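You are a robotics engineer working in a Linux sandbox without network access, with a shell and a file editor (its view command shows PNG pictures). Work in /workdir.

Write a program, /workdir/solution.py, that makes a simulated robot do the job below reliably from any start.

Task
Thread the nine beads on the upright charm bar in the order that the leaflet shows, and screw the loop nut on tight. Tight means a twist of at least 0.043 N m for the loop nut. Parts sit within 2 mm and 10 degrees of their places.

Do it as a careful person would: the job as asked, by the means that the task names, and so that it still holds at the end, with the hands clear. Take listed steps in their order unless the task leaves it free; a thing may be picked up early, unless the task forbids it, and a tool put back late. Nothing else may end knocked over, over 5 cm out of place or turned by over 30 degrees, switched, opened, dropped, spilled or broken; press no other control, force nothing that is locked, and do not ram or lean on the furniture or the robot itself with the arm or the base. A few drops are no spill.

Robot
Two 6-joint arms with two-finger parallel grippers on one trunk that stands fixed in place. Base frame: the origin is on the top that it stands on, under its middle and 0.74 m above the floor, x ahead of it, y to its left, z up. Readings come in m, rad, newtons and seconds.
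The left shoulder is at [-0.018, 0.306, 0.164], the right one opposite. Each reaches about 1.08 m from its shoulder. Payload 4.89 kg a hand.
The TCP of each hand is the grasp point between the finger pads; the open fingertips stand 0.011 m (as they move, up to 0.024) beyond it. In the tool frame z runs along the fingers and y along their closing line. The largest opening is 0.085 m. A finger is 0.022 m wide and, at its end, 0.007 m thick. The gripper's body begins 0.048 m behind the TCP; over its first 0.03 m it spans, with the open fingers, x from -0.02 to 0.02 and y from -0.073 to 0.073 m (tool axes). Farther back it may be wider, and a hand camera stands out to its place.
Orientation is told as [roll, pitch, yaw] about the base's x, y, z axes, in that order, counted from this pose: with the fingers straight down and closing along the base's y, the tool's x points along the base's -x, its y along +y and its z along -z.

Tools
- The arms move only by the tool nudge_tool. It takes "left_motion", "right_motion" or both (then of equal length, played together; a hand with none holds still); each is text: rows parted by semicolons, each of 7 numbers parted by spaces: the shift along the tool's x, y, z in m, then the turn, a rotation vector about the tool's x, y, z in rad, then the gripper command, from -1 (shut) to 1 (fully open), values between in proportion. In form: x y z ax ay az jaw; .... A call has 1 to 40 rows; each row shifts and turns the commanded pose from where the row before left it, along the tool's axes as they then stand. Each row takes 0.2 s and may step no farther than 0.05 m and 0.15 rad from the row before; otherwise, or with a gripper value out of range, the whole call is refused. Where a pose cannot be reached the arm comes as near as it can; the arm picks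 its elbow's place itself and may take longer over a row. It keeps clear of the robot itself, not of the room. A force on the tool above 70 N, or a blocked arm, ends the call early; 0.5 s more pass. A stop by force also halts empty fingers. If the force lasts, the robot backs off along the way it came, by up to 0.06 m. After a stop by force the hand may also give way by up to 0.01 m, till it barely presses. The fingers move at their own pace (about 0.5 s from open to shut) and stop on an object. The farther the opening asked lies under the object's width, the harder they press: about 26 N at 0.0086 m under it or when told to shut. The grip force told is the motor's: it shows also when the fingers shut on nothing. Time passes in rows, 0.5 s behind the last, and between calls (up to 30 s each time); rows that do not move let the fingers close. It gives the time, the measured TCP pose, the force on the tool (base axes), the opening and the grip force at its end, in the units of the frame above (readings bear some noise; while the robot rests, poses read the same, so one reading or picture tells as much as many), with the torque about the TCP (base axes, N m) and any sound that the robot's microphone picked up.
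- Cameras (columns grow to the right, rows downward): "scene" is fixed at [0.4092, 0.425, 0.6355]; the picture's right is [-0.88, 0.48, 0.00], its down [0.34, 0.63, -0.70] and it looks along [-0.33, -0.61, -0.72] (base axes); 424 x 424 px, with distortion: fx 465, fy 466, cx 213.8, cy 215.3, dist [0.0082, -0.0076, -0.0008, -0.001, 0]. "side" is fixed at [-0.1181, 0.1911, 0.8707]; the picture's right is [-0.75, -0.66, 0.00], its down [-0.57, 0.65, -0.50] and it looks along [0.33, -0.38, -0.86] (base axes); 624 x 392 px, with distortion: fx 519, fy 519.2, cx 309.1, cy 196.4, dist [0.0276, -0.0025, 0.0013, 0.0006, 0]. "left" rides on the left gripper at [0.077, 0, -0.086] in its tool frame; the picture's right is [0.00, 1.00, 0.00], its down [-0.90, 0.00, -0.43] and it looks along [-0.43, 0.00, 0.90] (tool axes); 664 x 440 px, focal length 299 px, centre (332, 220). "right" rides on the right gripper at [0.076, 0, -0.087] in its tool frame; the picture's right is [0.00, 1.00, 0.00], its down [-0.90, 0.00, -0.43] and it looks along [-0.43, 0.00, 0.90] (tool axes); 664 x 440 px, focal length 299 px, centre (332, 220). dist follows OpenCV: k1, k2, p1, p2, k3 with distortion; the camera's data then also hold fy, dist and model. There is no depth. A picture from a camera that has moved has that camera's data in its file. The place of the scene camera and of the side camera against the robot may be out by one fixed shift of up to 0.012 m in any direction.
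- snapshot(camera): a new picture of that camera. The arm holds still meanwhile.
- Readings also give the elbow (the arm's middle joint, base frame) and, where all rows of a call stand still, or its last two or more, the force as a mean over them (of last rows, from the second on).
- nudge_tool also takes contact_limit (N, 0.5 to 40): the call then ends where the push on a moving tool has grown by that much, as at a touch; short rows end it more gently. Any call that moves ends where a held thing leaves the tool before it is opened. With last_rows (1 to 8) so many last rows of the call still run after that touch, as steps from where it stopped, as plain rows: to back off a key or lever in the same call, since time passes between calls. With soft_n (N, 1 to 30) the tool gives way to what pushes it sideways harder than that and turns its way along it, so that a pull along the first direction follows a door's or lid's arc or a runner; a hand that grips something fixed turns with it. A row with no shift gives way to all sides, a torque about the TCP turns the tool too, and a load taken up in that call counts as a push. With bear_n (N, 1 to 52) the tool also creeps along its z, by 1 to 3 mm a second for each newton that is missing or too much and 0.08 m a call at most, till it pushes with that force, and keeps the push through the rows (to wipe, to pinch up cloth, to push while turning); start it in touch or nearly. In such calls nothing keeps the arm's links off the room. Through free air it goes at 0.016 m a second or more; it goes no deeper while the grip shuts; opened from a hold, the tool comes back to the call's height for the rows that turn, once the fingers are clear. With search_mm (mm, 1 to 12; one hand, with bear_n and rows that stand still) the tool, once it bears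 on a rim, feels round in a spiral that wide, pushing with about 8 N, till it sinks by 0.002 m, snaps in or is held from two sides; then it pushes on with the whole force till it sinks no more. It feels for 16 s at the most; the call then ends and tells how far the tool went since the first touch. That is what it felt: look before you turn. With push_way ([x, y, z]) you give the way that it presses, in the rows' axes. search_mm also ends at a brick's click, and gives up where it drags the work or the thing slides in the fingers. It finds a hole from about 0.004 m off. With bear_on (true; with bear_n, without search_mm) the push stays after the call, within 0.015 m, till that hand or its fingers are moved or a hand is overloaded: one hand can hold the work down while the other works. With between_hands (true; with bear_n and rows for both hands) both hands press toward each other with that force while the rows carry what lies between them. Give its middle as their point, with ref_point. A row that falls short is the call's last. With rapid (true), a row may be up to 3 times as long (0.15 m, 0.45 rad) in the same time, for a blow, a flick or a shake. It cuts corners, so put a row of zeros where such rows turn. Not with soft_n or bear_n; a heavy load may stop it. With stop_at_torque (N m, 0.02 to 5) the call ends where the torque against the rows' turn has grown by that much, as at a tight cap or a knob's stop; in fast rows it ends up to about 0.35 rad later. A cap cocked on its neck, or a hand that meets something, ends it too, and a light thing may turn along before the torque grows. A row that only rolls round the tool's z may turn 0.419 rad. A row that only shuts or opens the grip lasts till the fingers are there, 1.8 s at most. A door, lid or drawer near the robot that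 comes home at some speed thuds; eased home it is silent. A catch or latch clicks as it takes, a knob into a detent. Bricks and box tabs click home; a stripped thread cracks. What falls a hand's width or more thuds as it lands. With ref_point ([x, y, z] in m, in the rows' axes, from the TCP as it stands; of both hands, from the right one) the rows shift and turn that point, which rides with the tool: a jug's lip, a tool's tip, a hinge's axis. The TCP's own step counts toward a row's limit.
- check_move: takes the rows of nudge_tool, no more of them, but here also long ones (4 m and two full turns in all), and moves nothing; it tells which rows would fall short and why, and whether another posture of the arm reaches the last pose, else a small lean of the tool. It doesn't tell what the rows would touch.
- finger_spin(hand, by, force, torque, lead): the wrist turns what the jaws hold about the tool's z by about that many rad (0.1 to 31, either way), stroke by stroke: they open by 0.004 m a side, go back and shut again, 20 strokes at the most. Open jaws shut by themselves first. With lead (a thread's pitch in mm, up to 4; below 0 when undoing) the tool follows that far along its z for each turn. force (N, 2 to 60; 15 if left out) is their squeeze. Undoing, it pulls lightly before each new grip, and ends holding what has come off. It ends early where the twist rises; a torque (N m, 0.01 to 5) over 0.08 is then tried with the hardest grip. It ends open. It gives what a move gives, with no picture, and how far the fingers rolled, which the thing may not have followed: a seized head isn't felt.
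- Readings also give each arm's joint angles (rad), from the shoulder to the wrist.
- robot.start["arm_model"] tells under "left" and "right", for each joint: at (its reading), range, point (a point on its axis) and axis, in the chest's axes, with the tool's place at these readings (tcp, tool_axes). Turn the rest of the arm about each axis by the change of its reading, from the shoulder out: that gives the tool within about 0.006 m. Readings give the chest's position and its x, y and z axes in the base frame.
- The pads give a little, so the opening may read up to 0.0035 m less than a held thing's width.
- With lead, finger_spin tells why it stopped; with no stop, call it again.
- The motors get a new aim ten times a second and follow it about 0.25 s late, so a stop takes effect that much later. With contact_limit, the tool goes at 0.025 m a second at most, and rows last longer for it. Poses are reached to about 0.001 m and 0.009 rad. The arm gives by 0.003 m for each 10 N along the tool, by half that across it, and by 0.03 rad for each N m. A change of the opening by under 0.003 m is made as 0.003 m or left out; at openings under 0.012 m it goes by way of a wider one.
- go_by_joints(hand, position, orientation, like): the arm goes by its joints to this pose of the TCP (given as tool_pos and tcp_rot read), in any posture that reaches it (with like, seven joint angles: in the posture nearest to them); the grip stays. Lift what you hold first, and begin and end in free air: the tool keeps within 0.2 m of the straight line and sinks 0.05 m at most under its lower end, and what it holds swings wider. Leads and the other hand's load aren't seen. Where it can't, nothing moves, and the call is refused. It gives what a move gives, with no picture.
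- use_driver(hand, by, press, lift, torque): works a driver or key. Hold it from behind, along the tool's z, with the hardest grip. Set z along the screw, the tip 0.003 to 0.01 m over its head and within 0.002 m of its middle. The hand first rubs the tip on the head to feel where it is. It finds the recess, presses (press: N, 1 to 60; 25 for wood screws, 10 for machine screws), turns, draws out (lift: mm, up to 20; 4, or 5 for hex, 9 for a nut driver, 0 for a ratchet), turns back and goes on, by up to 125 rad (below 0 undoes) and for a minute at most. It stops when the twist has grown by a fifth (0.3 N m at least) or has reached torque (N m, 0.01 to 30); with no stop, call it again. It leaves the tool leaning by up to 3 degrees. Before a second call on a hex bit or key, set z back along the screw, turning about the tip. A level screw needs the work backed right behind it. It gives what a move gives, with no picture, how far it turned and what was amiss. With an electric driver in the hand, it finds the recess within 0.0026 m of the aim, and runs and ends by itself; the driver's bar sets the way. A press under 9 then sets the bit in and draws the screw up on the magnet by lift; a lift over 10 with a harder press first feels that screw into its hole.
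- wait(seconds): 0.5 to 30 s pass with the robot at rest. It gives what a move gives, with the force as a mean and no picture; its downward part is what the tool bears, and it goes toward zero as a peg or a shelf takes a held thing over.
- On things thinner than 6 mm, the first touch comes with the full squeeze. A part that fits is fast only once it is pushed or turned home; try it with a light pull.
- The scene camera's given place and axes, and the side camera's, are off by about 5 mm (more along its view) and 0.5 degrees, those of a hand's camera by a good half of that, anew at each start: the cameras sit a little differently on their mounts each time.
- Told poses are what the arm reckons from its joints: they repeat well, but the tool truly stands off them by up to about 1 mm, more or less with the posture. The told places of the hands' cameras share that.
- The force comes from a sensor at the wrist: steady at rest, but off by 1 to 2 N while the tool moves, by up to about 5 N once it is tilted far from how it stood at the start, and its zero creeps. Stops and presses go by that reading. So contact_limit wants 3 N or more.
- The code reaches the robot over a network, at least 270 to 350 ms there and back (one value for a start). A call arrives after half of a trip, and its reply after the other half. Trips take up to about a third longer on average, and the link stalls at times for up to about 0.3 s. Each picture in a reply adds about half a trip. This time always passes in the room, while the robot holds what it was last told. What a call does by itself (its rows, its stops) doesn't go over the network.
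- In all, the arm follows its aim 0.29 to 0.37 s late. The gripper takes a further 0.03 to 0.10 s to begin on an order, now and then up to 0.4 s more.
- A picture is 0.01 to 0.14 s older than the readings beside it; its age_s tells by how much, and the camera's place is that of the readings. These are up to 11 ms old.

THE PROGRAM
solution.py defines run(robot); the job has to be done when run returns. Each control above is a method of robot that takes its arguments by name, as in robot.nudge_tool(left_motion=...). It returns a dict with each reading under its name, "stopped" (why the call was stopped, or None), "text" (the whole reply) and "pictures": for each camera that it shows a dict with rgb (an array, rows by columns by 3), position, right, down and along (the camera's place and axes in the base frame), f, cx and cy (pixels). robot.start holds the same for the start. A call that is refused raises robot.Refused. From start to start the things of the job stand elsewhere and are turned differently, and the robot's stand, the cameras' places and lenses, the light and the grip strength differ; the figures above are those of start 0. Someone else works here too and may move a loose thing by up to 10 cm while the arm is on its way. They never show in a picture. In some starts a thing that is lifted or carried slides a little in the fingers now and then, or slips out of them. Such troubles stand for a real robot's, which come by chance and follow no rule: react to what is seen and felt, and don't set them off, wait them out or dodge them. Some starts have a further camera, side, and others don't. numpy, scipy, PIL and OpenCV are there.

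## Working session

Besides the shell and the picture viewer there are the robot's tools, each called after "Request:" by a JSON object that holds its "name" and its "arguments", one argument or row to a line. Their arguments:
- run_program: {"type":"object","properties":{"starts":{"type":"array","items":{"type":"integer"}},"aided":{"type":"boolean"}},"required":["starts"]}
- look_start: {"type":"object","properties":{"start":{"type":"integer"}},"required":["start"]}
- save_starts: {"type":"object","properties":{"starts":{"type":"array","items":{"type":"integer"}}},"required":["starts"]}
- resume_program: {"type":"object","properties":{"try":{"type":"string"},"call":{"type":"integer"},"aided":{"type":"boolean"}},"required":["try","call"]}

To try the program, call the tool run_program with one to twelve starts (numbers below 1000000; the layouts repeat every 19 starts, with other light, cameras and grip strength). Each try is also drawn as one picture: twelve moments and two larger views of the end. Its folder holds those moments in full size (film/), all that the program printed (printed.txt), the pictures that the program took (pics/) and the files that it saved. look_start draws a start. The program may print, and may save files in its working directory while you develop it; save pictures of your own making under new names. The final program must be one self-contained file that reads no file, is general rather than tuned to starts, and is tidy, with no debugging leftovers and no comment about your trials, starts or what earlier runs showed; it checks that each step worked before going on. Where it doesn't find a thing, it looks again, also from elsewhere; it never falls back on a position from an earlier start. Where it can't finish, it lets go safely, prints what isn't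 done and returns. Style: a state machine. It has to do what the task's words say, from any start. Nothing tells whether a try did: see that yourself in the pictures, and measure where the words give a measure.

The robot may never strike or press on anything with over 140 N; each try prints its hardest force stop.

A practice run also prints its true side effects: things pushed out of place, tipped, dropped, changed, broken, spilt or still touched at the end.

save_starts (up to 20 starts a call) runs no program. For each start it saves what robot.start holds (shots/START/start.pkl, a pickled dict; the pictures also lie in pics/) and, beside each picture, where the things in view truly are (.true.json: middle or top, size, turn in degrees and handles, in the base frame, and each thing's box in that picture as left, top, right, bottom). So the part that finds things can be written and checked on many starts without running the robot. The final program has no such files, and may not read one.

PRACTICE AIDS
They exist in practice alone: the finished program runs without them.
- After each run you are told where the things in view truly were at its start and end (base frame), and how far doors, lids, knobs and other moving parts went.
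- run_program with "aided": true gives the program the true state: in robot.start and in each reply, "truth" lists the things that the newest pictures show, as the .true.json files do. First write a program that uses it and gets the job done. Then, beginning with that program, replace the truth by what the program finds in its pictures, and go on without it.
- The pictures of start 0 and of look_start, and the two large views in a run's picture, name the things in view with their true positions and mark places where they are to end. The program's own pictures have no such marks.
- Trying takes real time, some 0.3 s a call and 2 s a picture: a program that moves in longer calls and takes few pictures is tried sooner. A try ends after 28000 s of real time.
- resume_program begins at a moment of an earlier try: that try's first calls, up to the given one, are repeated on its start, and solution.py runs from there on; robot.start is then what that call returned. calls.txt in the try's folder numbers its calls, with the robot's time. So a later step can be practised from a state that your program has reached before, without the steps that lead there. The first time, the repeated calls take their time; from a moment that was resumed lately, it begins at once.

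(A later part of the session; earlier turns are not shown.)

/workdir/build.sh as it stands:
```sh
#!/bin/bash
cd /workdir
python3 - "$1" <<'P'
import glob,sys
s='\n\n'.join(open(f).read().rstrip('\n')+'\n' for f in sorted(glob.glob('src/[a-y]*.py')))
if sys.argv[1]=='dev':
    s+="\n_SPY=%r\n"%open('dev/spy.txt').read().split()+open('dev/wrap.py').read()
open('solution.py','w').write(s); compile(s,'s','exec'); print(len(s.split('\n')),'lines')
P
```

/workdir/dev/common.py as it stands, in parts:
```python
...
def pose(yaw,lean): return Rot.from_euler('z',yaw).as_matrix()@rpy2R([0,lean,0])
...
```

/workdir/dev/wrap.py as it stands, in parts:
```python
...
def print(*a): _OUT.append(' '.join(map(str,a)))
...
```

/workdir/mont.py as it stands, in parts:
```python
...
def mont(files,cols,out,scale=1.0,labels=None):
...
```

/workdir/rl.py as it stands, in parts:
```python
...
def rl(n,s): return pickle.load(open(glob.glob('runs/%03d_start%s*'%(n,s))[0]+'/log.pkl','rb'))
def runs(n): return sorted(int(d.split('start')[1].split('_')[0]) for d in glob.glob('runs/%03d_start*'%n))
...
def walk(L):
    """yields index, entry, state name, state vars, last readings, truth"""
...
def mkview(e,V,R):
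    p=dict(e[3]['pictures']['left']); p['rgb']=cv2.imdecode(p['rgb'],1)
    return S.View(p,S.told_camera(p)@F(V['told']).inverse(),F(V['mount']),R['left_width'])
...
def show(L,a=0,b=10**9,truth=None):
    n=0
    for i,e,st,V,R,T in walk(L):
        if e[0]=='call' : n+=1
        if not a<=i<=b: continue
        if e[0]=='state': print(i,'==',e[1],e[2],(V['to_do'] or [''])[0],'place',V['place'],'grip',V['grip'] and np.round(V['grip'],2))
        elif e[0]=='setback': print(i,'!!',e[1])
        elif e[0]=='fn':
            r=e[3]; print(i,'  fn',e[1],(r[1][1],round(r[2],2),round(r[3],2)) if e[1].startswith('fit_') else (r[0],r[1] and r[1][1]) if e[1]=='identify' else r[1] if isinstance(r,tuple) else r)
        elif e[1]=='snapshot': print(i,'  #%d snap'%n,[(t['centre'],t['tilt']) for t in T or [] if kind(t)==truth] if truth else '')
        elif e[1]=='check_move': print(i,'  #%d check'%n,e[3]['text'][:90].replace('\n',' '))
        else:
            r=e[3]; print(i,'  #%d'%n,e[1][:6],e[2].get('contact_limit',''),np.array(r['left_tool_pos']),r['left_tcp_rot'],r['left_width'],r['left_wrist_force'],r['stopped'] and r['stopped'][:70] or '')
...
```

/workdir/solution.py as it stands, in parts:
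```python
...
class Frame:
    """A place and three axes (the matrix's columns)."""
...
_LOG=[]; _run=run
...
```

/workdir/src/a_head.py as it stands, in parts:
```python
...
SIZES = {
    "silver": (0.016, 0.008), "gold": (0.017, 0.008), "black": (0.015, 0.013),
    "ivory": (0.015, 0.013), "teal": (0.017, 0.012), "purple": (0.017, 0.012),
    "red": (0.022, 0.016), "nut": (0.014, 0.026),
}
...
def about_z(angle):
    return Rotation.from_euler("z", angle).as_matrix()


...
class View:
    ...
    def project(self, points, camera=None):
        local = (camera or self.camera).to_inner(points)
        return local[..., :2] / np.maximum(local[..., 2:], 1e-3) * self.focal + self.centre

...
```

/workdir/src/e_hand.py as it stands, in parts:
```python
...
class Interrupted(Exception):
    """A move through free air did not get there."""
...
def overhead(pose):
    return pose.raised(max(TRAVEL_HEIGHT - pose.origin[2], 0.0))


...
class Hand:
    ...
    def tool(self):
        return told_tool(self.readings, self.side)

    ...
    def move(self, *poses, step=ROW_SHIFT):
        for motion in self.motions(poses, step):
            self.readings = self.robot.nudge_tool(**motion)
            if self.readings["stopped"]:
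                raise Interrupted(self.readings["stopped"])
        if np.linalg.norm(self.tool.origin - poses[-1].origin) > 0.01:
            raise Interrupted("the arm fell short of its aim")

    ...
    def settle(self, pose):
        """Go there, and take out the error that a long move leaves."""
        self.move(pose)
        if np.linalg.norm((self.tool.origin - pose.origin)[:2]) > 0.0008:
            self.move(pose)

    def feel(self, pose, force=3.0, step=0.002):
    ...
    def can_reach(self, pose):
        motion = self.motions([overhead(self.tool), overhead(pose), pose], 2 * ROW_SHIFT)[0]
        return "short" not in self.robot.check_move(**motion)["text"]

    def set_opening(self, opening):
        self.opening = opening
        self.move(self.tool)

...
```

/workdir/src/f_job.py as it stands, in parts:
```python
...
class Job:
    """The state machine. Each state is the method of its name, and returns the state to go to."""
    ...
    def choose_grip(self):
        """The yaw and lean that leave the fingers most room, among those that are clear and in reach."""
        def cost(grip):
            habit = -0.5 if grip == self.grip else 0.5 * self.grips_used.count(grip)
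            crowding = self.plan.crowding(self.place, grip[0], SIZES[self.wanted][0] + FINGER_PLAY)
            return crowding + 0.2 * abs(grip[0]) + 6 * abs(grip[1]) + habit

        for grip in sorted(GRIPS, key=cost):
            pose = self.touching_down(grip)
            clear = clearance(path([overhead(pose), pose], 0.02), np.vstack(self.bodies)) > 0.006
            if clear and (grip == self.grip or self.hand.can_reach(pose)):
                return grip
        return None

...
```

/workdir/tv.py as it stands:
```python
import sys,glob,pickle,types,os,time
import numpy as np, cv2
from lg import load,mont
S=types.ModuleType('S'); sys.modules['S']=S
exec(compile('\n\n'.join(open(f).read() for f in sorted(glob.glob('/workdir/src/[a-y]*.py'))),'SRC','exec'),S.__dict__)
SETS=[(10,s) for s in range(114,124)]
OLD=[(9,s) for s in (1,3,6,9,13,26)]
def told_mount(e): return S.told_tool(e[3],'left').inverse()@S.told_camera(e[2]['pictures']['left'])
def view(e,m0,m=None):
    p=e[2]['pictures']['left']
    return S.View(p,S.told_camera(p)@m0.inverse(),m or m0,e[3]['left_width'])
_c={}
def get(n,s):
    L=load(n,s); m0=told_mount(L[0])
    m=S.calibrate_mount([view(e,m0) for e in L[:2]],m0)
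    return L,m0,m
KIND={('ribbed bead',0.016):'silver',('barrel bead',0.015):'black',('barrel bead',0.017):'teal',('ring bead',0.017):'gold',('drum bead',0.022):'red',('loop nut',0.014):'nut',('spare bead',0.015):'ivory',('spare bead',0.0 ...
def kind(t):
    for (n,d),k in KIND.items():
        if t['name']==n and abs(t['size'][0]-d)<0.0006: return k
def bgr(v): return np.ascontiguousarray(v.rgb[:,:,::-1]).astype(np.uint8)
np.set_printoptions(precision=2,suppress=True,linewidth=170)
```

Request:
{"name": "run_program", "arguments": {
  "starts": [310,311,312,313],
  "aided": true
}}

```text
start 310: the program ran to its end; ended at 319 s after 178 calls; force stops 0; side effects: none; picture: runs/017_start310/film.png
truly, at the start (base frame, m): ribbed bead middle [0.166, 0.114, 0.008], turned -78.0 degrees; barrel bead middle [0.203, -0.219, 0.011], turned -108.0 degrees; ring bead middle [0.224, 0.077, 0.008], turned -78.0 degrees; barrel bead middle [0.265, -0.188, 0.01], turned -108.0 degrees; drum bead middle [0.117, 0.104, 0.012], turned -78.0 degrees; barrel bead middle [0.126, 0.057, 0.01], turned -78.0 degrees; ring bead middle [0.25, -0.234, 0.008], turned -108.0 degrees; barrel bead middle [0.313, -0.203, 0.011], turned -108.0 degrees; ribbed bead middle [0.298, -0.249, 0.008], turned -108.0 degrees; loop nut middle [0.217, -0.173, 0.017], turned -83.0 degrees; charm leaflet middle [0.537, -0.017, 0.133], turned -83.0 degrees; square stone middle [0.325, 0.235, 0.01], turned -117.0 degrees; charm bar middle [0.26, -0.042, 0.094], turned -90.0 degrees; spare stone middle [0.328, 0.286, 0.01], turned -70.0 degrees; drop stone middle [0.276, 0.236, 0.01], turned -66.0 degrees; spare bead middle [0.215, 0.124, 0.011], turned -78.0 degrees
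truly, at the end (base frame, m): ribbed bead middle [0.158, 0.163, 0.004], turned 116.0 degrees; barrel bead middle [0.203, -0.219, 0.011], turned -108.0 degrees; ring bead middle [0.225, 0.077, 0.008], turned -78.0 degrees; barrel bead middle [0.264, -0.186, 0.01], turned -118.0 degrees; drum bead middle [0.125, 0.08, 0.012], turned -86.0 degrees; barrel bead middle [0.127, 0.057, 0.01], turned -78.0 degrees; ring bead middle [0.251, -0.234, 0.008], turned -108.0 degrees; barrel bead middle [0.312, -0.204, 0.011], turned -109.0 degrees; ribbed bead middle [0.298, -0.249, 0.008], turned -108.0 degrees; loop nut middle [0.217, -0.173, 0.017], turned -82.0 degrees; charm bar middle [0.26, -0.042, 0.094], turned -90.0 degrees; charm leaflet middle [0.537, -0.017, 0.133], turned -83.0 degrees; bead tray middle [0.258, -0.211, 0.005], turned -108.0 degrees; spare bead middle [0.176, 0.067, 0.01], turned -78.0 degrees; spare bead middle [0.215, 0.124, 0.011], turned -78.0 degrees; bead tray middle [0.171, 0.091, 0.005], turned -78.0 degrees
['Done.'] 2 setbacks

start 311: the program ran to its end; ended at 357 s after 198 calls; force stops 0; side effects: none; picture: runs/017_start311/film.png
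truly, at the start (base frame, m): ribbed bead middle [0.305, 0.118, 0.008], turned -79.0 degrees; barrel bead middle [0.248, -0.207, 0.011], turned -79.0 degrees; ring bead middle [0.363, 0.08, 0.008], turned -79.0 degrees; barrel bead middle [0.288, -0.15, 0.01], turned -79.0 degrees; drum bead middle [0.255, 0.109, 0.012], turned -79.0 degrees; barrel bead middle [0.264, 0.062, 0.01], turned -79.0 degrees; ring bead middle [0.297, -0.197, 0.008], turned -79.0 degrees; barrel bead middle [0.337, -0.141, 0.011], turned -79.0 degrees; ribbed bead middle [0.347, -0.188, 0.008], turned -79.0 degrees; loop nut middle [0.239, -0.16, 0.017], turned -54.0 degrees; charm leaflet middle [0.545, -0.111, 0.133], turned -93.0 degrees; spare bead middle [0.354, 0.128, 0.011], turned -79.0 degrees; collar leaflet middle [0.509, 0.445, 0.133], turned -90.0 degrees; square stone middle [0.325, 0.235, 0.01], turned -117.0 degrees; spare bead middle [0.313, 0.071, 0.01], turned -79.0 degrees; bead tray middle [0.309, 0.095, 0.005], turned -79.0 degrees
truly, at the end (base frame, m): ribbed bead middle [0.326, 0.098, 0.008], turned -77.0 degrees; barrel bead middle [0.248, -0.207, 0.011], turned -79.0 degrees; ring bead middle [0.363, 0.08, 0.008], turned -79.0 degrees; barrel bead middle [0.288, -0.149, 0.01], turned -79.0 degrees; drum bead middle [0.255, 0.11, 0.012], turned -79.0 degrees; barrel bead middle [0.265, 0.062, 0.01], turned -79.0 degrees; ring bead middle [0.297, -0.191, 0.008], turned -79.0 degrees; barrel bead middle [0.336, -0.139, 0.011], turned -87.0 degrees; ribbed bead middle [0.346, -0.188, 0.008], turned -79.0 degrees; loop nut middle [0.239, -0.159, 0.017], turned -54.0 degrees; charm bar middle [0.26, -0.042, 0.094], turned -90.0 degrees; bead tray middle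 [0.293, -0.174, 0.005], turned -79.0 degrees; charm leaflet middle [0.545, -0.111, 0.133], turned -93.0 degrees; spare bead middle [0.314, 0.071, 0.01], turned -79.0 degrees; bead tray middle [0.309, 0.095, 0.005], turned -79.0 degrees; spare bead middle [0.354, 0.128, 0.011], turned -79.0 degrees
['Done.'] 6 setbacks

start 312: the program ran to its end; ended at 312 s after 179 calls; force stops 0; side effects: none; picture: runs/017_start312/film.png
truly, at the start (base frame, m): ribbed bead middle [0.279, 0.067, 0.008], turned -71.0 degrees; barrel bead middle [0.168, -0.262, 0.011], turned -81.0 degrees; ring bead middle [0.342, 0.038, 0.008], turned -71.0 degrees; barrel bead middle [0.209, -0.206, 0.01], turned -81.0 degrees; drum bead middle [0.231, 0.051, 0.012], turned -71.0 degrees; barrel bead middle [0.247, 0.005, 0.01], turned -71.0 degrees; ring bead middle [0.217, -0.254, 0.008], turned -81.0 degrees; barrel bead middle [0.259, -0.198, 0.011], turned -81.0 degrees; ribbed bead middle [0.266, -0.246, 0.008], turned -81.0 degrees; loop nut middle [0.16, -0.214, 0.017], turned -56.0 degrees; charm leaflet middle [0.566, -0.065, 0.133], turned -84.0 degrees; square stone middle [0.375, 0.185, 0.01], turned -117.0 degrees; spare bead middle [0.326, 0.083, 0.011], turned -71.0 degrees; charm bar middle [0.31, -0.092, 0.094], turned -90.0 degrees; spare stone middle [0.378, 0.236, 0.01], turned -70.0 degrees; collar leaflet middle [0.559, 0.395, 0.133], turned -90.0 degrees
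truly, at the end (base frame, m): ribbed bead middle [0.279, 0.061, 0.008], turned -78.0 degrees; barrel bead middle [0.168, -0.262, 0.011], turned -81.0 degrees; ring bead middle [0.342, 0.038, 0.008], turned -71.0 degrees; barrel bead middle [0.208, -0.207, 0.01], turned -85.0 degrees; drum bead middle [0.262, 0.082, 0.012], turned -88.0 degrees; barrel bead middle [0.247, 0.005, 0.01], turned -71.0 degrees; ring bead middle [0.216, -0.253, 0.008], turned -87.0 degrees; barrel bead middle [0.258, -0.199, 0.011], turned -79.0 degrees; ribbed bead middle [0.266, -0.246, 0.008], turned -81.0 degrees; loop nut middle [0.16, -0.215, 0.017], turned -57.0 degrees; charm bar middle [0.31, -0.092, 0.094], turned -90.0 degrees; spare bead middle [0.294, 0.021, 0.01], turned -71.0 degrees; bead tray middle [0.287, 0.044, 0.005], turned -71.0 degrees; charm leaflet middle [0.566, -0.065, 0.133], turned -84.0 degrees; spare bead middle [0.326, 0.083, 0.011], turned -71.0 degrees; bead tray middle [0.213, -0.23, 0.005], turned -81.0 degrees
['Done.'] 2 setbacks

start 313: the program ran to its end; ended at 305 s after 180 calls; force stops 0; side effects: none; picture: runs/017_start313/film.png
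truly, at the start (base frame, m): ribbed bead middle [0.27, 0.12, 0.008], turned -79.0 degrees; barrel bead middle [0.236, -0.22, 0.011], turned -99.0 degrees; ring bead middle [0.329, 0.082, 0.008], turned -79.0 degrees; barrel bead middle [0.293, -0.18, 0.01], turned -99.0 degrees; drum bead middle [0.221, 0.11, 0.012], turned -79.0 degrees; barrel bead middle [0.231, 0.063, 0.01], turned -79.0 degrees; ring bead middle [0.286, -0.227, 0.008], turned -99.0 degrees; barrel bead middle [0.342, -0.187, 0.011], turned -99.0 degrees; ribbed bead middle [0.335, -0.235, 0.008], turned -99.0 degrees; loop nut middle [0.244, -0.172, 0.017], turned -74.0 degrees; charm leaflet middle [0.553, -0.064, 0.133], turned -84.0 degrees; spare bead middle [0.319, 0.129, 0.011], turned -79.0 degrees; square stone middle [0.325, 0.235, 0.01], turned -117.0 degrees; collar leaflet middle [0.509, 0.445, 0.133], turned -90.0 degrees; spare bead middle [0.28, 0.073, 0.01], turned -79.0 degrees; spare stone middle [0.328, 0.286, 0.01], turned -70.0 degrees
truly, at the end (base frame, m): ribbed bead middle [0.27, 0.122, 0.008], turned -79.0 degrees; barrel bead middle [0.236, -0.22, 0.011], turned -99.0 degrees; ring bead middle [0.329, 0.082, 0.008], turned -79.0 degrees; barrel bead middle [0.292, -0.177, 0.01], turned -92.0 degrees; drum bead middle [0.221, 0.111, 0.012], turned -79.0 degrees; barrel bead middle [0.231, 0.063, 0.01], turned -79.0 degrees; ring bead middle [0.285, -0.222, 0.008], turned -101.0 degrees; barrel bead middle [0.342, -0.187, 0.011], turned -82.0 degrees; ribbed bead middle [0.335, -0.235, 0.008], turned -99.0 degrees; loop nut middle [0.243, -0.171, 0.017], turned -79.0 degrees; charm bar middle [0.26, -0.042, 0.094], turned -90.0 degrees; charm leaflet middle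 [0.553, -0.064, 0.133], turned -84.0 degrees; bead tray middle [0.289, -0.204, 0.005], turned -99.0 degrees; spare bead middle [0.28, 0.073, 0.01], turned -79.0 degrees; bead tray middle [0.275, 0.096, 0.005], turned -79.0 degrees; spare bead middle [0.319, 0.129, 0.011], turned -79.0 degrees
['Done.'] 2 setbacks
```

```bash
cd /workdir && cat > a19.py <<'E'
from rl import *
for s in runs(int(sys.argv[1])):
    L=rl(int(sys.argv[1]),s); out=[]
    for i,e,st,V,R,T in walk(L):
        if e[0]=='drop':
            c=[t for t in T if kind(t)==e[1] and not any(np.linalg.norm(np.array(t['centre'])-u['centre'])<0.002 for u in T0 if kind(u)==e[1])]
            out.append('%s h%d '%(e[1],e[2]*100)+','.join('d%d z%d t%d'%(np.linalg.norm(t['centre'][:2]-e[3])*1000,t['centre'][2]*1000,t['tilt']) for t in c))
        if e[0]=='call' and e[1]=='snapshot' and st=='survey': T0=T
    print(s,' | '.join(out))
E
python3 a19.py 17
```

```text
310 silver h19  | black h2  | gold h5  | teal h10  | red h19 d26 z12 t0 | teal h2  | gold h5  | black h10  | silver h19 d49 z4 t180 | nut h2 
311 silver h5 d3 z8 t0 | black h10  | gold h19 d4 z8 t0 | teal h2  | red h5  | teal h10  | gold h19 d2 z8 t0 | black h2  | silver h5  | nut h10 
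312 silver h19 d2 z8 t0 | black h2  | gold h5  | teal h10  | red h19 d44 z12 t0 | teal h2  | gold h5  | black h10  | silver h19 d4 z8 t0 | nut h2 
313 silver h5  | black h10  | gold h19  | teal h2  | red h5  | teal h10 d1 z10 t0 | gold h19 d4 z8 t0 | black h2  | silver h5  | nut h10 
```

```bash
cd /workdir && python3 - <<'E'
p='src/f_job.py'; s=open(p).read()
s=s.replace("if clear and (grip == self.grip or self.hand.can_reach(pose)):","if clear and self.hand.can_reach(pose):")
open(p,'w').write(s)
p='src/e_hand.py'; s=open(p).read()
s=s.replace('''        self.move(pose)
        if np.linalg.norm((self.tool.origin - pose.origin)[:2]) > 0.0008:
            self.move(pose)
''','''        for _ in range(4):
            self.move(pose)
            if np.linalg.norm((self.tool.origin - pose.origin)[:2]) < 0.0007:
                break
''')
open(p,'w').write(s)
E
cat > dev/x4.py <<'E'
_aim=Job.aim; _done=set(); _rng=[None]
def _exp(self):
    hand=self.hand
    if _rng[0] is None:
        _rng[0]=np.random.default_rng(int(abs(self.upright_tip[1])*1e9)); _rng.append(set(_rng[0].choice(np.arange(1,11),3,replace=False)))
    n=len(self.to_do)
    if n in _rng[1] and n not in _done:
        _done.add(n); p=overhead(hand.tool); f=_rng[0].uniform(0.25,0.65)
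        d=(self.tip-p.origin)*[1,1,0]
        q=Frame(p.origin+f*d,p.axes); hand.move(p,q); o=hand.opening; hand.opening=0.04
        hand.move(Frame(q.origin+0.015*d/np.linalg.norm(d),p.axes)); hand.set_opening(o)
        _LOG.append(('drop',self.wanted,f,self.place.copy()))
        raise Interrupted('injected drop')
    return _aim(self)
Job.aim=_exp
E
sed -i "s/        elif e\[0\]=='setback'/        elif e[0]=='drop': print(i,e)\n        elif e[0]=='setback'/" rl.py
./build.sh dev; cat dev/x4.py >> solution.py
```

```text
1125 lines
```

Request:
{"name": "run_program", "arguments": {
  "starts": [320,321,322,324,325,326],
  "aided": true
}}

```text
start 320: the program ran to its end; ended at 713 s after 365 calls; force stops 0; side effects: none; picture: runs/018_start320/film.png
truly, at the start (base frame, m): ribbed bead middle [0.189, 0.106, 0.008], turned -78.0 degrees; barrel bead middle [0.17, -0.229, 0.011], turned -84.0 degrees; ring bead middle [0.248, 0.069, 0.008], turned -78.0 degrees; barrel bead middle [0.215, -0.176, 0.01], turned -84.0 degrees; drum bead middle [0.141, 0.095, 0.012], turned -78.0 degrees; barrel bead middle [0.151, 0.048, 0.01], turned -78.0 degrees; ring bead middle [0.219, -0.224, 0.008], turned -84.0 degrees; barrel bead middle [0.264, -0.171, 0.011], turned -84.0 degrees; ribbed bead middle [0.269, -0.219, 0.008], turned -84.0 degrees; loop nut middle [0.165, -0.181, 0.017], turned -59.0 degrees; charm leaflet middle [0.496, -0.096, 0.133], turned -87.0 degrees; square stone middle [0.325, 0.235, 0.01], turned -117.0 degrees; spare stone middle [0.328, 0.286, 0.01], turned -70.0 degrees; charm bar middle [0.26, -0.042, 0.094], turned -90.0 degrees; collar leaflet middle [0.509, 0.445, 0.133], turned -90.0 degrees; drop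 stone middle [0.276, 0.236, 0.01], turned -66.0 degrees
truly, at the end (base frame, m): ribbed bead middle [0.26, -0.042, 0.075], turned 58.0 degrees; barrel bead middle [0.26, -0.046, 0.154], turned -101.0 degrees; ring bead middle [0.26, -0.046, 0.143], turned -78.0 degrees; barrel bead middle [0.261, -0.043, 0.105], turned -87.0 degrees; drum bead middle [0.26, -0.044, 0.119], turned -47.0 degrees; barrel bead middle [0.261, -0.045, 0.133], turned -60.0 degrees; ring bead middle [0.261, -0.043, 0.096], turned -36.0 degrees; barrel bead middle [0.26, -0.043, 0.085], turned -123.0 degrees; ribbed bead middle [0.265, -0.119, 0.004], turned -75.0 degrees; loop nut middle [0.165, -0.181, 0.017], turned -60.0 degrees; charm bar middle [0.26, -0.042, 0.094], turned -90.0 degrees; bead tray middle [0.217, -0.2, 0.005], turned -85.0 degrees; charm leaflet middle [0.496, -0.096, 0.133], turned -87.0 degrees; spare bead middle [0.194, 0.059, 0.01], turned -87.0 degrees; bead tray middle [0.194, 0.082, 0.005], turned -78.0 degrees; spare bead middle [0.239, 0.116, 0.011], turned -78.0 degrees
['Not done: silver, nut'] 27 setbacks

start 321: the program ran to its end; ended at 489 s after 289 calls; force stops 0; side effects: none; picture: runs/018_start321/film.png
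truly, at the start (base frame, m): ribbed bead middle [0.231, 0.115, 0.008], turned -73.0 degrees; barrel bead middle [0.206, -0.242, 0.011], turned -68.0 degrees; ring bead middle [0.293, 0.084, 0.008], turned -73.0 degrees; barrel bead middle [0.234, -0.178, 0.01], turned -68.0 degrees; drum bead middle [0.183, 0.1, 0.012], turned -73.0 degrees; barrel bead middle [0.197, 0.055, 0.01], turned -73.0 degrees; ring bead middle [0.252, -0.223, 0.008], turned -68.0 degrees; barrel bead middle [0.28, -0.159, 0.011], turned -68.0 degrees; ribbed bead middle [0.298, -0.204, 0.008], turned -68.0 degrees; loop nut middle [0.187, -0.197, 0.017], turned -43.0 degrees; charm leaflet middle [0.521, -0.108, 0.133], turned -98.0 degrees; square stone middle [0.325, 0.235, 0.01], turned -117.0 degrees; spare bead middle [0.278, 0.13, 0.011], turned -73.0 degrees; charm bar middle [0.26, -0.042, 0.094], turned -90.0 degrees; bead tray middle [0.243, -0.201, 0.005], turned -68.0 degrees; spare stone middle [0.328, 0.286, 0.01], turned -70.0 degrees
truly, at the end (base frame, m): ribbed bead middle [0.26, -0.042, 0.075], turned 54.0 degrees; barrel bead middle [0.206, -0.242, 0.011], turned -68.0 degrees; ring bead middle [0.376, -0.001, 0.009], turned -138.0 degrees; barrel bead middle [0.259, -0.043, 0.106], turned -73.0 degrees; drum bead middle [0.26, -0.044, 0.12], turned -105.0 degrees; barrel bead middle [0.26, -0.045, 0.134], turned -73.0 degrees; ring bead middle [0.259, -0.043, 0.096], turned -55.0 degrees; barrel bead middle [0.26, -0.043, 0.085], turned -32.0 degrees; ribbed bead middle [0.298, -0.204, 0.008], turned -68.0 degrees; loop nut middle [0.187, -0.197, 0.017], turned -43.0 degrees; charm bar middle [0.26, -0.042, 0.094], turned -90.0 degrees; spare bead middle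 [0.245, 0.074, 0.01], turned -71.0 degrees; spare bead middle [0.277, 0.13, 0.011], turned -73.0 degrees; charm leaflet middle [0.521, -0.108, 0.133], turned -98.0 degrees; bead tray middle [0.236, 0.092, 0.005], turned -73.0 degrees; square stone middle [0.325, 0.235, 0.01], turned -117.0 degrees
['Not done: gold, black, silver, nut'] 32 setbacks

start 322: the program ran to its end; ended at 451 s after 287 calls; force stops 0; side effects: none; picture: runs/018_start322/film.png
truly, at the start (base frame, m): ribbed bead middle [0.214, 0.121, 0.008], turned -85.0 degrees; barrel bead middle [0.236, -0.205, 0.011], turned -89.0 degrees; ring bead middle [0.268, 0.078, 0.008], turned -85.0 degrees; barrel bead middle [0.284, -0.156, 0.01], turned -89.0 degrees; drum bead middle [0.165, 0.117, 0.012], turned -85.0 degrees; barrel bead middle [0.169, 0.069, 0.01], turned -85.0 degrees; ring bead middle [0.286, -0.204, 0.008], turned -89.0 degrees; barrel bead middle [0.334, -0.154, 0.011], turned -89.0 degrees; ribbed bead middle [0.336, -0.202, 0.008], turned -89.0 degrees; loop nut middle [0.234, -0.157, 0.017], turned -64.0 degrees; charm leaflet middle [0.533, -0.134, 0.133], turned -83.0 degrees; collar leaflet middle [0.509, 0.445, 0.133], turned -90.0 degrees; square stone middle [0.325, 0.235, 0.01], turned -117.0 degrees; bead tray middle [0.285, -0.18, 0.005], turned -89.0 degrees; spare stone middle [0.328, 0.286, 0.01], turned -70.0 degrees; charm bar middle [0.26, -0.042, 0.094], turned -90.0 degrees
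truly, at the end (base frame, m): ribbed bead middle [0.26, -0.042, 0.075], turned -83.0 degrees; barrel bead middle [0.236, -0.205, 0.011], turned -89.0 degrees; ring bead middle [0.286, 0.009, 0.004], turned 88.0 degrees; barrel bead middle [0.26, -0.043, 0.106], turned -83.0 degrees; drum bead middle [0.26, -0.044, 0.12], turned -35.0 degrees; barrel bead middle [0.213, 0.014, 0.009], turned 20.0 degrees; ring bead middle [0.26, -0.042, 0.096], turned -91.0 degrees; barrel bead middle [0.26, -0.043, 0.085], turned -89.0 degrees; ribbed bead middle [0.336, -0.202, 0.008], turned -89.0 degrees; loop nut middle [0.234, -0.157, 0.017], turned -64.0 degrees; drop stone middle [0.226, 0.284, 0.01], turned -106.0 degrees; square stone middle [0.225, 0.235, 0.01], turned -81.0 degrees; drop stone middle [0.276, 0.286, 0.01], turned -62.0 degrees; drop stone middle [0.276, 0.236, 0.01], turned -66.0 degrees; stone tray middle [0.275, 0.26, 0.005], turned -90.0 degrees; spare stone middle [0.328, 0.286, 0.01], turned -70.0 degrees
['Not done: teal, gold, black, silver, nut'] 25 setbacks

start 324: the program ran to its end; ended at 786 s after 413 calls; force stops 0; side effects: none; picture: runs/018_start324/film.png
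truly, at the start (base frame, m): ribbed bead middle [0.272, 0.077, 0.008], turned -79.0 degrees; barrel bead middle [0.157, -0.239, 0.011], turned -111.0 degrees; ring bead middle [0.331, 0.04, 0.008], turned -79.0 degrees; barrel bead middle [0.221, -0.211, 0.01], turned -111.0 degrees; drum bead middle [0.223, 0.067, 0.012], turned -79.0 degrees; barrel bead middle [0.233, 0.02, 0.01], turned -79.0 degrees; ring bead middle [0.204, -0.256, 0.008], turned -111.0 degrees; barrel bead middle [0.267, -0.229, 0.011], turned -111.0 degrees; ribbed bead middle [0.25, -0.274, 0.008], turned -111.0 degrees; loop nut middle [0.174, -0.194, 0.017], turned -86.0 degrees; charm leaflet middle [0.525, -0.103, 0.133], turned -90.0 degrees; square stone middle [0.375, 0.185, 0.01], turned -117.0 degrees; collar leaflet middle [0.559, 0.395, 0.133], turned -90.0 degrees; spare stone middle [0.378, 0.236, 0.01], turned -70.0 degrees; spare bead middle [0.321, 0.087, 0.011], turned -79.0 degrees; drop stone middle [0.326, 0.186, 0.01], turned -66.0 degrees
truly, at the end (base frame, m): ribbed bead middle [0.306, -0.015, 0.004], turned -79.0 degrees; barrel bead middle [0.151, -0.239, 0.011], turned -109.0 degrees; ring bead middle [0.331, 0.039, 0.008], turned -79.0 degrees; barrel bead middle [0.31, -0.093, 0.106], turned -123.0 degrees; drum bead middle [0.31, -0.093, 0.12], turned -41.0 degrees; barrel bead middle [0.232, 0.091, 0.01], turned 101.0 degrees; ring bead middle [0.31, -0.092, 0.096], turned -147.0 degrees; barrel bead middle [0.31, -0.093, 0.085], turned 126.0 degrees; ribbed bead middle [0.31, -0.092, 0.075], turned -126.0 degrees; loop nut middle [0.167, -0.194, 0.017], turned -84.0 degrees; spare bead middle [0.282, 0.029, 0.01], turned -79.0 degrees; spare bead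 middle [0.322, 0.086, 0.011], turned -79.0 degrees; bead tray middle [0.278, 0.053, 0.005], turned -79.0 degrees; square stone middle [0.275, 0.185, 0.01], turned -81.0 degrees; charm bar middle [0.31, -0.092, 0.094], turned -90.0 degrees; drop stone middle [0.326, 0.186, 0.01], turned -66.0 degrees
['Not done: teal, gold, black, silver, nut'] 42 setbacks

start 325: the program ran to its end; ended at 389 s after 251 calls; force stops 0; side effects: bead on the floor; picture: runs/018_start325/film.png
truly, at the start (base frame, m): ribbed bead middle [0.311, 0.03, 0.008], turned -93.0 degrees; barrel bead middle [0.174, -0.314, 0.011], turned -80.0 degrees; ring bead middle [0.358, -0.021, 0.008], turned -93.0 degrees; barrel bead middle [0.215, -0.259, 0.01], turned -80.0 degrees; drum bead middle [0.261, 0.033, 0.012], turned -93.0 degrees; barrel bead middle [0.258, -0.015, 0.01], turned -93.0 degrees; ring bead middle [0.223, -0.306, 0.008], turned -80.0 degrees; barrel bead middle [0.265, -0.25, 0.011], turned -80.0 degrees; ribbed bead middle [0.273, -0.298, 0.008], turned -80.0 degrees; loop nut middle [0.166, -0.267, 0.017], turned -55.0 degrees; charm leaflet middle [0.555, -0.191, 0.133], turned -80.0 degrees; spare bead middle [0.361, 0.027, 0.011], turned -93.0 degrees; charm bar middle [0.31, -0.142, 0.094], turned -90.0 degrees; square stone middle [0.375, 0.135, 0.01], turned -117.0 degrees; spare bead middle [0.308, -0.018, 0.01], turned -93.0 degrees; bead tray middle [0.31, 0.006, 0.005], turned -93.0 degrees
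truly, at the end (base frame, m): ribbed bead middle [0.308, -0.089, 0.004], turned 103.0 degrees; barrel bead middle [0.31, -0.143, 0.085], turned -93.0 degrees; ring bead middle [0.336, -0.138, 0.021], turned 180.0 degrees; barrel bead middle [0.31, -0.143, 0.106], turned -81.0 degrees; drum bead middle [0.31, -0.144, 0.12], turned -91.0 degrees; barrel bead middle [0.31, -0.145, 0.134], turned -94.0 degrees; ring bead middle [0.31, -0.143, 0.096], turned -79.0 degrees; barrel bead middle [-2.023, 0.639, -0.732], turned 8.0 degrees; ribbed bead middle [0.31, -0.142, 0.075], turned -34.0 degrees; loop nut middle [0.166, -0.267, 0.017], turned -56.0 degrees; charm bar middle [0.31, -0.142, 0.094], turned -90.0 degrees; spare bead middle [0.308, -0.018, 0.01], turned -93.0 degrees; bead tray middle [0.31, 0.006, 0.005], turned -93.0 degrees; spare bead middle [0.361, 0.027, 0.011], turned -93.0 degrees; charm leaflet middle [0.555, -0.191, 0.133], turned -80.0 degrees; drop stone middle [0.326, 0.136, 0.01], turned -66.0 degrees
['Not done: gold, black, silver, nut'] 28 setbacks

start 326: the program ran to its end; ended at 656 s after 349 calls; force stops 0; side effects: bead on the floor; picture: runs/018_start326/film.png
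truly, at the start (base frame, m): ribbed bead middle [0.243, 0.131, 0.008], turned -82.0 degrees; barrel bead middle [0.195, -0.218, 0.011], turned -78.0 degrees; ring bead middle [0.299, 0.09, 0.008], turned -82.0 degrees; barrel bead middle [0.234, -0.161, 0.01], turned -78.0 degrees; drum bead middle [0.194, 0.124, 0.012], turned -82.0 degrees; barrel bead middle [0.2, 0.076, 0.01], turned -82.0 degrees; ring bead middle [0.244, -0.208, 0.008], turned -78.0 degrees; barrel bead middle [0.283, -0.151, 0.011], turned -78.0 degrees; ribbed bead middle [0.293, -0.198, 0.008], turned -78.0 degrees; loop nut middle [0.185, -0.171, 0.017], turned -53.0 degrees; charm leaflet middle [0.524, -0.172, 0.133], turned -84.0 degrees; square stone middle [0.325, 0.235, 0.01], turned -117.0 degrees; collar leaflet middle [0.509, 0.445, 0.133], turned -90.0 degrees; spare bead middle [0.293, 0.137, 0.011], turned -82.0 degrees; spare stone middle [0.328, 0.286, 0.01], turned -70.0 degrees; drop stone middle [0.276, 0.236, 0.01], turned -66.0 degrees
truly, at the end (base frame, m): ribbed bead middle [-1.778, -1.339, -0.732], turned 87.0 degrees; barrel bead middle [0.261, -0.046, 0.154], turned -82.0 degrees; ring bead middle [0.261, -0.045, 0.143], turned -77.0 degrees; barrel bead middle [0.26, -0.044, 0.105], turned -33.0 degrees; drum bead middle [0.26, -0.044, 0.119], turned -104.0 degrees; barrel bead middle [0.261, -0.045, 0.133], turned -80.0 degrees; ring bead middle [0.26, -0.043, 0.096], turned -94.0 degrees; barrel bead middle [0.26, -0.042, 0.085], turned -78.0 degrees; ribbed bead middle [0.26, -0.042, 0.075], turned -57.0 degrees; loop nut middle [0.185, -0.171, 0.017], turned -53.0 degrees; charm bar middle [0.26, -0.042, 0.094], turned -90.0 degrees; bead tray middle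 [0.239, -0.185, 0.005], turned -78.0 degrees; charm leaflet middle [0.524, -0.172, 0.133], turned -84.0 degrees; bead tray middle [0.246, 0.107, 0.005], turned -82.0 degrees; spare bead middle [0.293, 0.137, 0.011], turned -82.0 degrees
['Not done: silver, nut'] 28 setbacks
```

```bash
cd /workdir && cat > a19.py <<'E'
from rl import *
for s in runs(int(sys.argv[1])):
    L=rl(int(sys.argv[1]),s); out=[]; pend=None
    for i,e,st,V,R,T in walk(L):
        if e[0]=='drop': pend=e
        if e[0]=='setback' and 'inject' not in e[1]: out.append('%d:%s'%(i,e[1].replace('the ','').replace(' part','')[:22]))
        if e[0]=='call' and e[1]=='snapshot' and st=='survey':
            if pend:
                c=[t for t in T if kind(t)==pend[1] and t['centre'][2]<0.07 and not any(np.linalg.norm(np.array(t['centre'])-u['centre'])<0.003 for u in T0 if kind(u)==pend[1])]
                out.append('\n  DROP %s '%pend[1]+','.join('%s t%d'%(np.round((np.array(t['centre'])-V['tip']*[1,1,0])*1000).astype(int),t['tilt']) for t in c)); pend=None
            T0=T
    print(s,' | '.join(out))
E
python3 a19.py 18
```

```text
320 38:that is nut, not silve | 49:that is ivory, not sil | 78:silver bead isn't on b | 
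  DROP silver [-32 147   8] t0 | 205:teal bead isn't on bar | 
  DROP teal [-92   3   6] t0 | 402:silver bead isn't on b | 
  DROP silver [  5 -73   4] t0 | 414:fingers need more room | 423:fingers need more room | 431:fingers need more room | 443:fingers came down on s | 455:fingers came down on s | 467:fingers came down on s | 476:fingers need more room | 487:fingers came down on s | 501:fingers came down on s | 513:fingers came down on s | 522:fingers need more room | 534:fingers came down on s | 547:fingers came down on s | 559:fingers came down on s | 568:fingers need more room | 576:fingers need more room | 582:silver isn't where it  | 594:fingers need more room | 603:fingers need more room
321 38:that is ivory, not sil | 67:silver bead isn't on b | 
  DROP silver [-55 144   8] t180 | 78:that is nut, not silve | 221:fingers need more room | 247:red bead isn't on bar | 
  DROP red [-95 133  12] t180 | 261:fingers came down on s | 269:fingers need more room | 280:fingers came down on s | 291:fingers came down on s | 383:gold bead isn't on bar | 
  DROP gold [117  45   9] t90 | 394:that is nothing of kit | 398:no gold in view | 402:no gold in view | 406:no gold in view | 417:that is nothing of kit | 421:no gold in view | 425:no gold in view | 429:no gold in view | 440:that is nothing of kit | 444:no gold in view | 448:no gold in view | 452:no gold in view | 463:that is nothing of kit | 467:no gold in view | 471:no gold in view | 475:no gold in view | 486:that is nothing of kit | 490:no gold in view | 494:no gold in view
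322 38:that is nut, not silve | 49:that is ivory, not sil | 145:gold bead isn't on bar | 
  DROP gold [27 52  4] t0 | 270:teal bead isn't on bar | 
  DROP teal [-46  59   9] t90 | 275:no way to get at teal | 279:no teal in view | 283:no teal in view | 287:no teal in view | 292:no way to get at teal | 303:that is nothing of kit | 334:that is nothing of kit | 338:no teal in view | 342:no teal in view | 346:no teal in view | 351:no way to get at teal | 362:that is nothing of kit | 393:that is nothing of kit | 397:no teal in view | 401:no teal in view | 405:no teal in view | 410:no way to get at teal | 421:that is nothing of kit | 452:that is nothing of kit
324 38:that is ivory, not sil | 46:silver isn't where it  | 75:silver bead isn't on b | 
  DROP silver [-4 78  4] t0 | 86:fingers need more room | 98:fingers came down on s | 113:fingers came down on s | 126:fingers came down on s | 138:fingers came down on s | 150:fingers came down on s | 163:fingers came down on s | 175:fingers came down on s | 187:fingers came down on s | 200:fingers came down on s | 209:fingers need more room | 221:fingers came down on s | 227:silver isn't where it  | 238:that is nut, not silve | 300:black bead isn't on ba | 
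  DROP black [  0 -98   7] t180 | 314:fingers came down on s | 473:teal bead isn't on bar | 
  DROP teal [-77 187  10] t180 | 489:fingers came down on s | 500:fingers came down on s | 512:fingers came down on s | 523:fingers came down on s | 534:fingers came down on s | 545:fingers came down on s | 558:fingers came down on s | 571:fingers came down on s | 583:fingers came down on s | 591:fingers need more room | 603:fingers came down on s | 615:fingers came down on s | 626:fingers came down on s | 638:fingers came down on s | 650:fingers came down on s | 661:fingers came down on s | 672:fingers came down on s | 685:fingers came down on s | 693:fingers need more room
325 38:that is ivory, not sil | 67:silver bead isn't on b | 
  DROP silver [-1 54  4] t180 | 78:that is nut, not silve | 139:black bead isn't on ba | 
  DROP black [-2273   790  -732] t90 | 154:fingers need more room | 346:gold bead isn't on bar | 
  DROP gold [27  8 21] t90 | 350:no gold in view | 354:no gold in view | 358:no gold in view | 362:no gold in view | 366:no gold in view | 370:no gold in view | 374:no gold in view | 378:no gold in view | 382:no gold in view | 386:no gold in view | 390:no gold in view | 394:no gold in view | 398:no gold in view | 402:no gold in view | 406:no gold in view | 410:no gold in view | 414:no gold in view | 418:no gold in view | 422:no gold in view
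326 39:that is nut, not silve | 50:that is ivory, not sil | 80:silver bead isn't on b | 
  DROP silver [-4 67  4] t180 | 209:teal bead isn't on bar | 
  DROP teal [-33 -59   6] t180 | 254:fingers need more room | 420:silver bead isn't on b | 
  DROP silver [-2039 -1293  -732] t90 | 424:no silver in view | 428:no silver in view | 437:silver isn't where it  | 441:no silver in view | 450:silver isn't where it  | 459:silver isn't where it  | 470:that is ivory, not sil | 481:that is nut, not silve | 490:silver isn't where it  | 494:no silver in view | 503:silver isn't where it  | 507:no silver in view | 516:silver isn't where it  | 525:silver isn't where it  | 534:silver isn't where it  | 543:silver isn't where it  | 547:no silver in view | 558:that is ivory, not sil | 569:that is nut, not silve
```

```bash
cd /workdir && cat > a20.py <<'E'
from rl import *
ims=[];lab=[]
for s,a,b in ((320,414,530),(324,86,200),(324,480,580),(321,250,330)):
    L=rl(18,s); out=[]; n=0
    for i,e,st,V,R,T in walk(L):
        if not a<=i<=b: continue
        if e[0]=='call' and e[1]=='snapshot' and st=='approach': v=mkview(e,V,R)
        if e[0]=='call' and st=='grasp' and e[2].get('contact_limit'):
            out.append('%s z%.1f'%(np.round(V['grip'],2),R['left_tool_pos'][2]*1000))
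            if n<4:
                im=bgr(v); yaw=V['grip'][0]; op=S.SIZES[V['to_do'][0]][0]+S.FINGER_PLAY
                for sd in (-1,1):
                    P=np.array([(x,sd*(op/2+y),0.006) for x,y in ((-.01,0),(.01,0),(.01,.008),(-.01,.008))])@S.about_z(yaw).T+[*V['place'],0]
                    cv2.polylines(im,[v.project(P).round().astype(np.int32)],True,(0,255,0),1)
                c=v.project([*V['place'],0.008]).astype(int); ims.append(im[c[1]-90:c[1]+90,c[0]-110:c[0]+110]); lab.append('%d %s'%(s,out[-1][-5:])); n+=1
    print(s,' | '.join(out))
mont(ims,4,'view/a.png',1.4,lab)
E
python3 a20.py
```

```text
320 [1.57 0.  ] z32.4 | [1.05 0.  ] z32.4 | [1.57 0.  ] z32.4 | [ 1.31 -0.15] z33.5 | [1.05 0.  ] z32.6 | [1.57 0.  ] z32.3
324 [-1.05  0.  ] z32.6 | [-1.57  0.  ] z32.6 | [-1.83  0.  ] z32.7 | [-2.09  0.  ] z32.6 | [-1.31  0.  ] z32.6 | [-1.05  0.  ] z32.5 | [-1.57  0.  ] z32.9 | [-1.83  0.  ] z32.6 | [-2.09  0.  ] z32.5
324 [0. 0.] z32.5 | [0.26 0.  ] z32.5 | [-0.26  0.  ] z32.5 | [-1.05  0.  ] z32.6 | [-1.31  0.  ] z32.7 | [-1.57  0.  ] z32.5 | [1.57 0.  ] z32.3 | [0.52 0.  ] z32.5
321 [1.31 0.  ] z32.1 | [-0.26  0.  ] z32.2 | [0. 0.] z32.1 | [0.26 0.  ] z27.4
```

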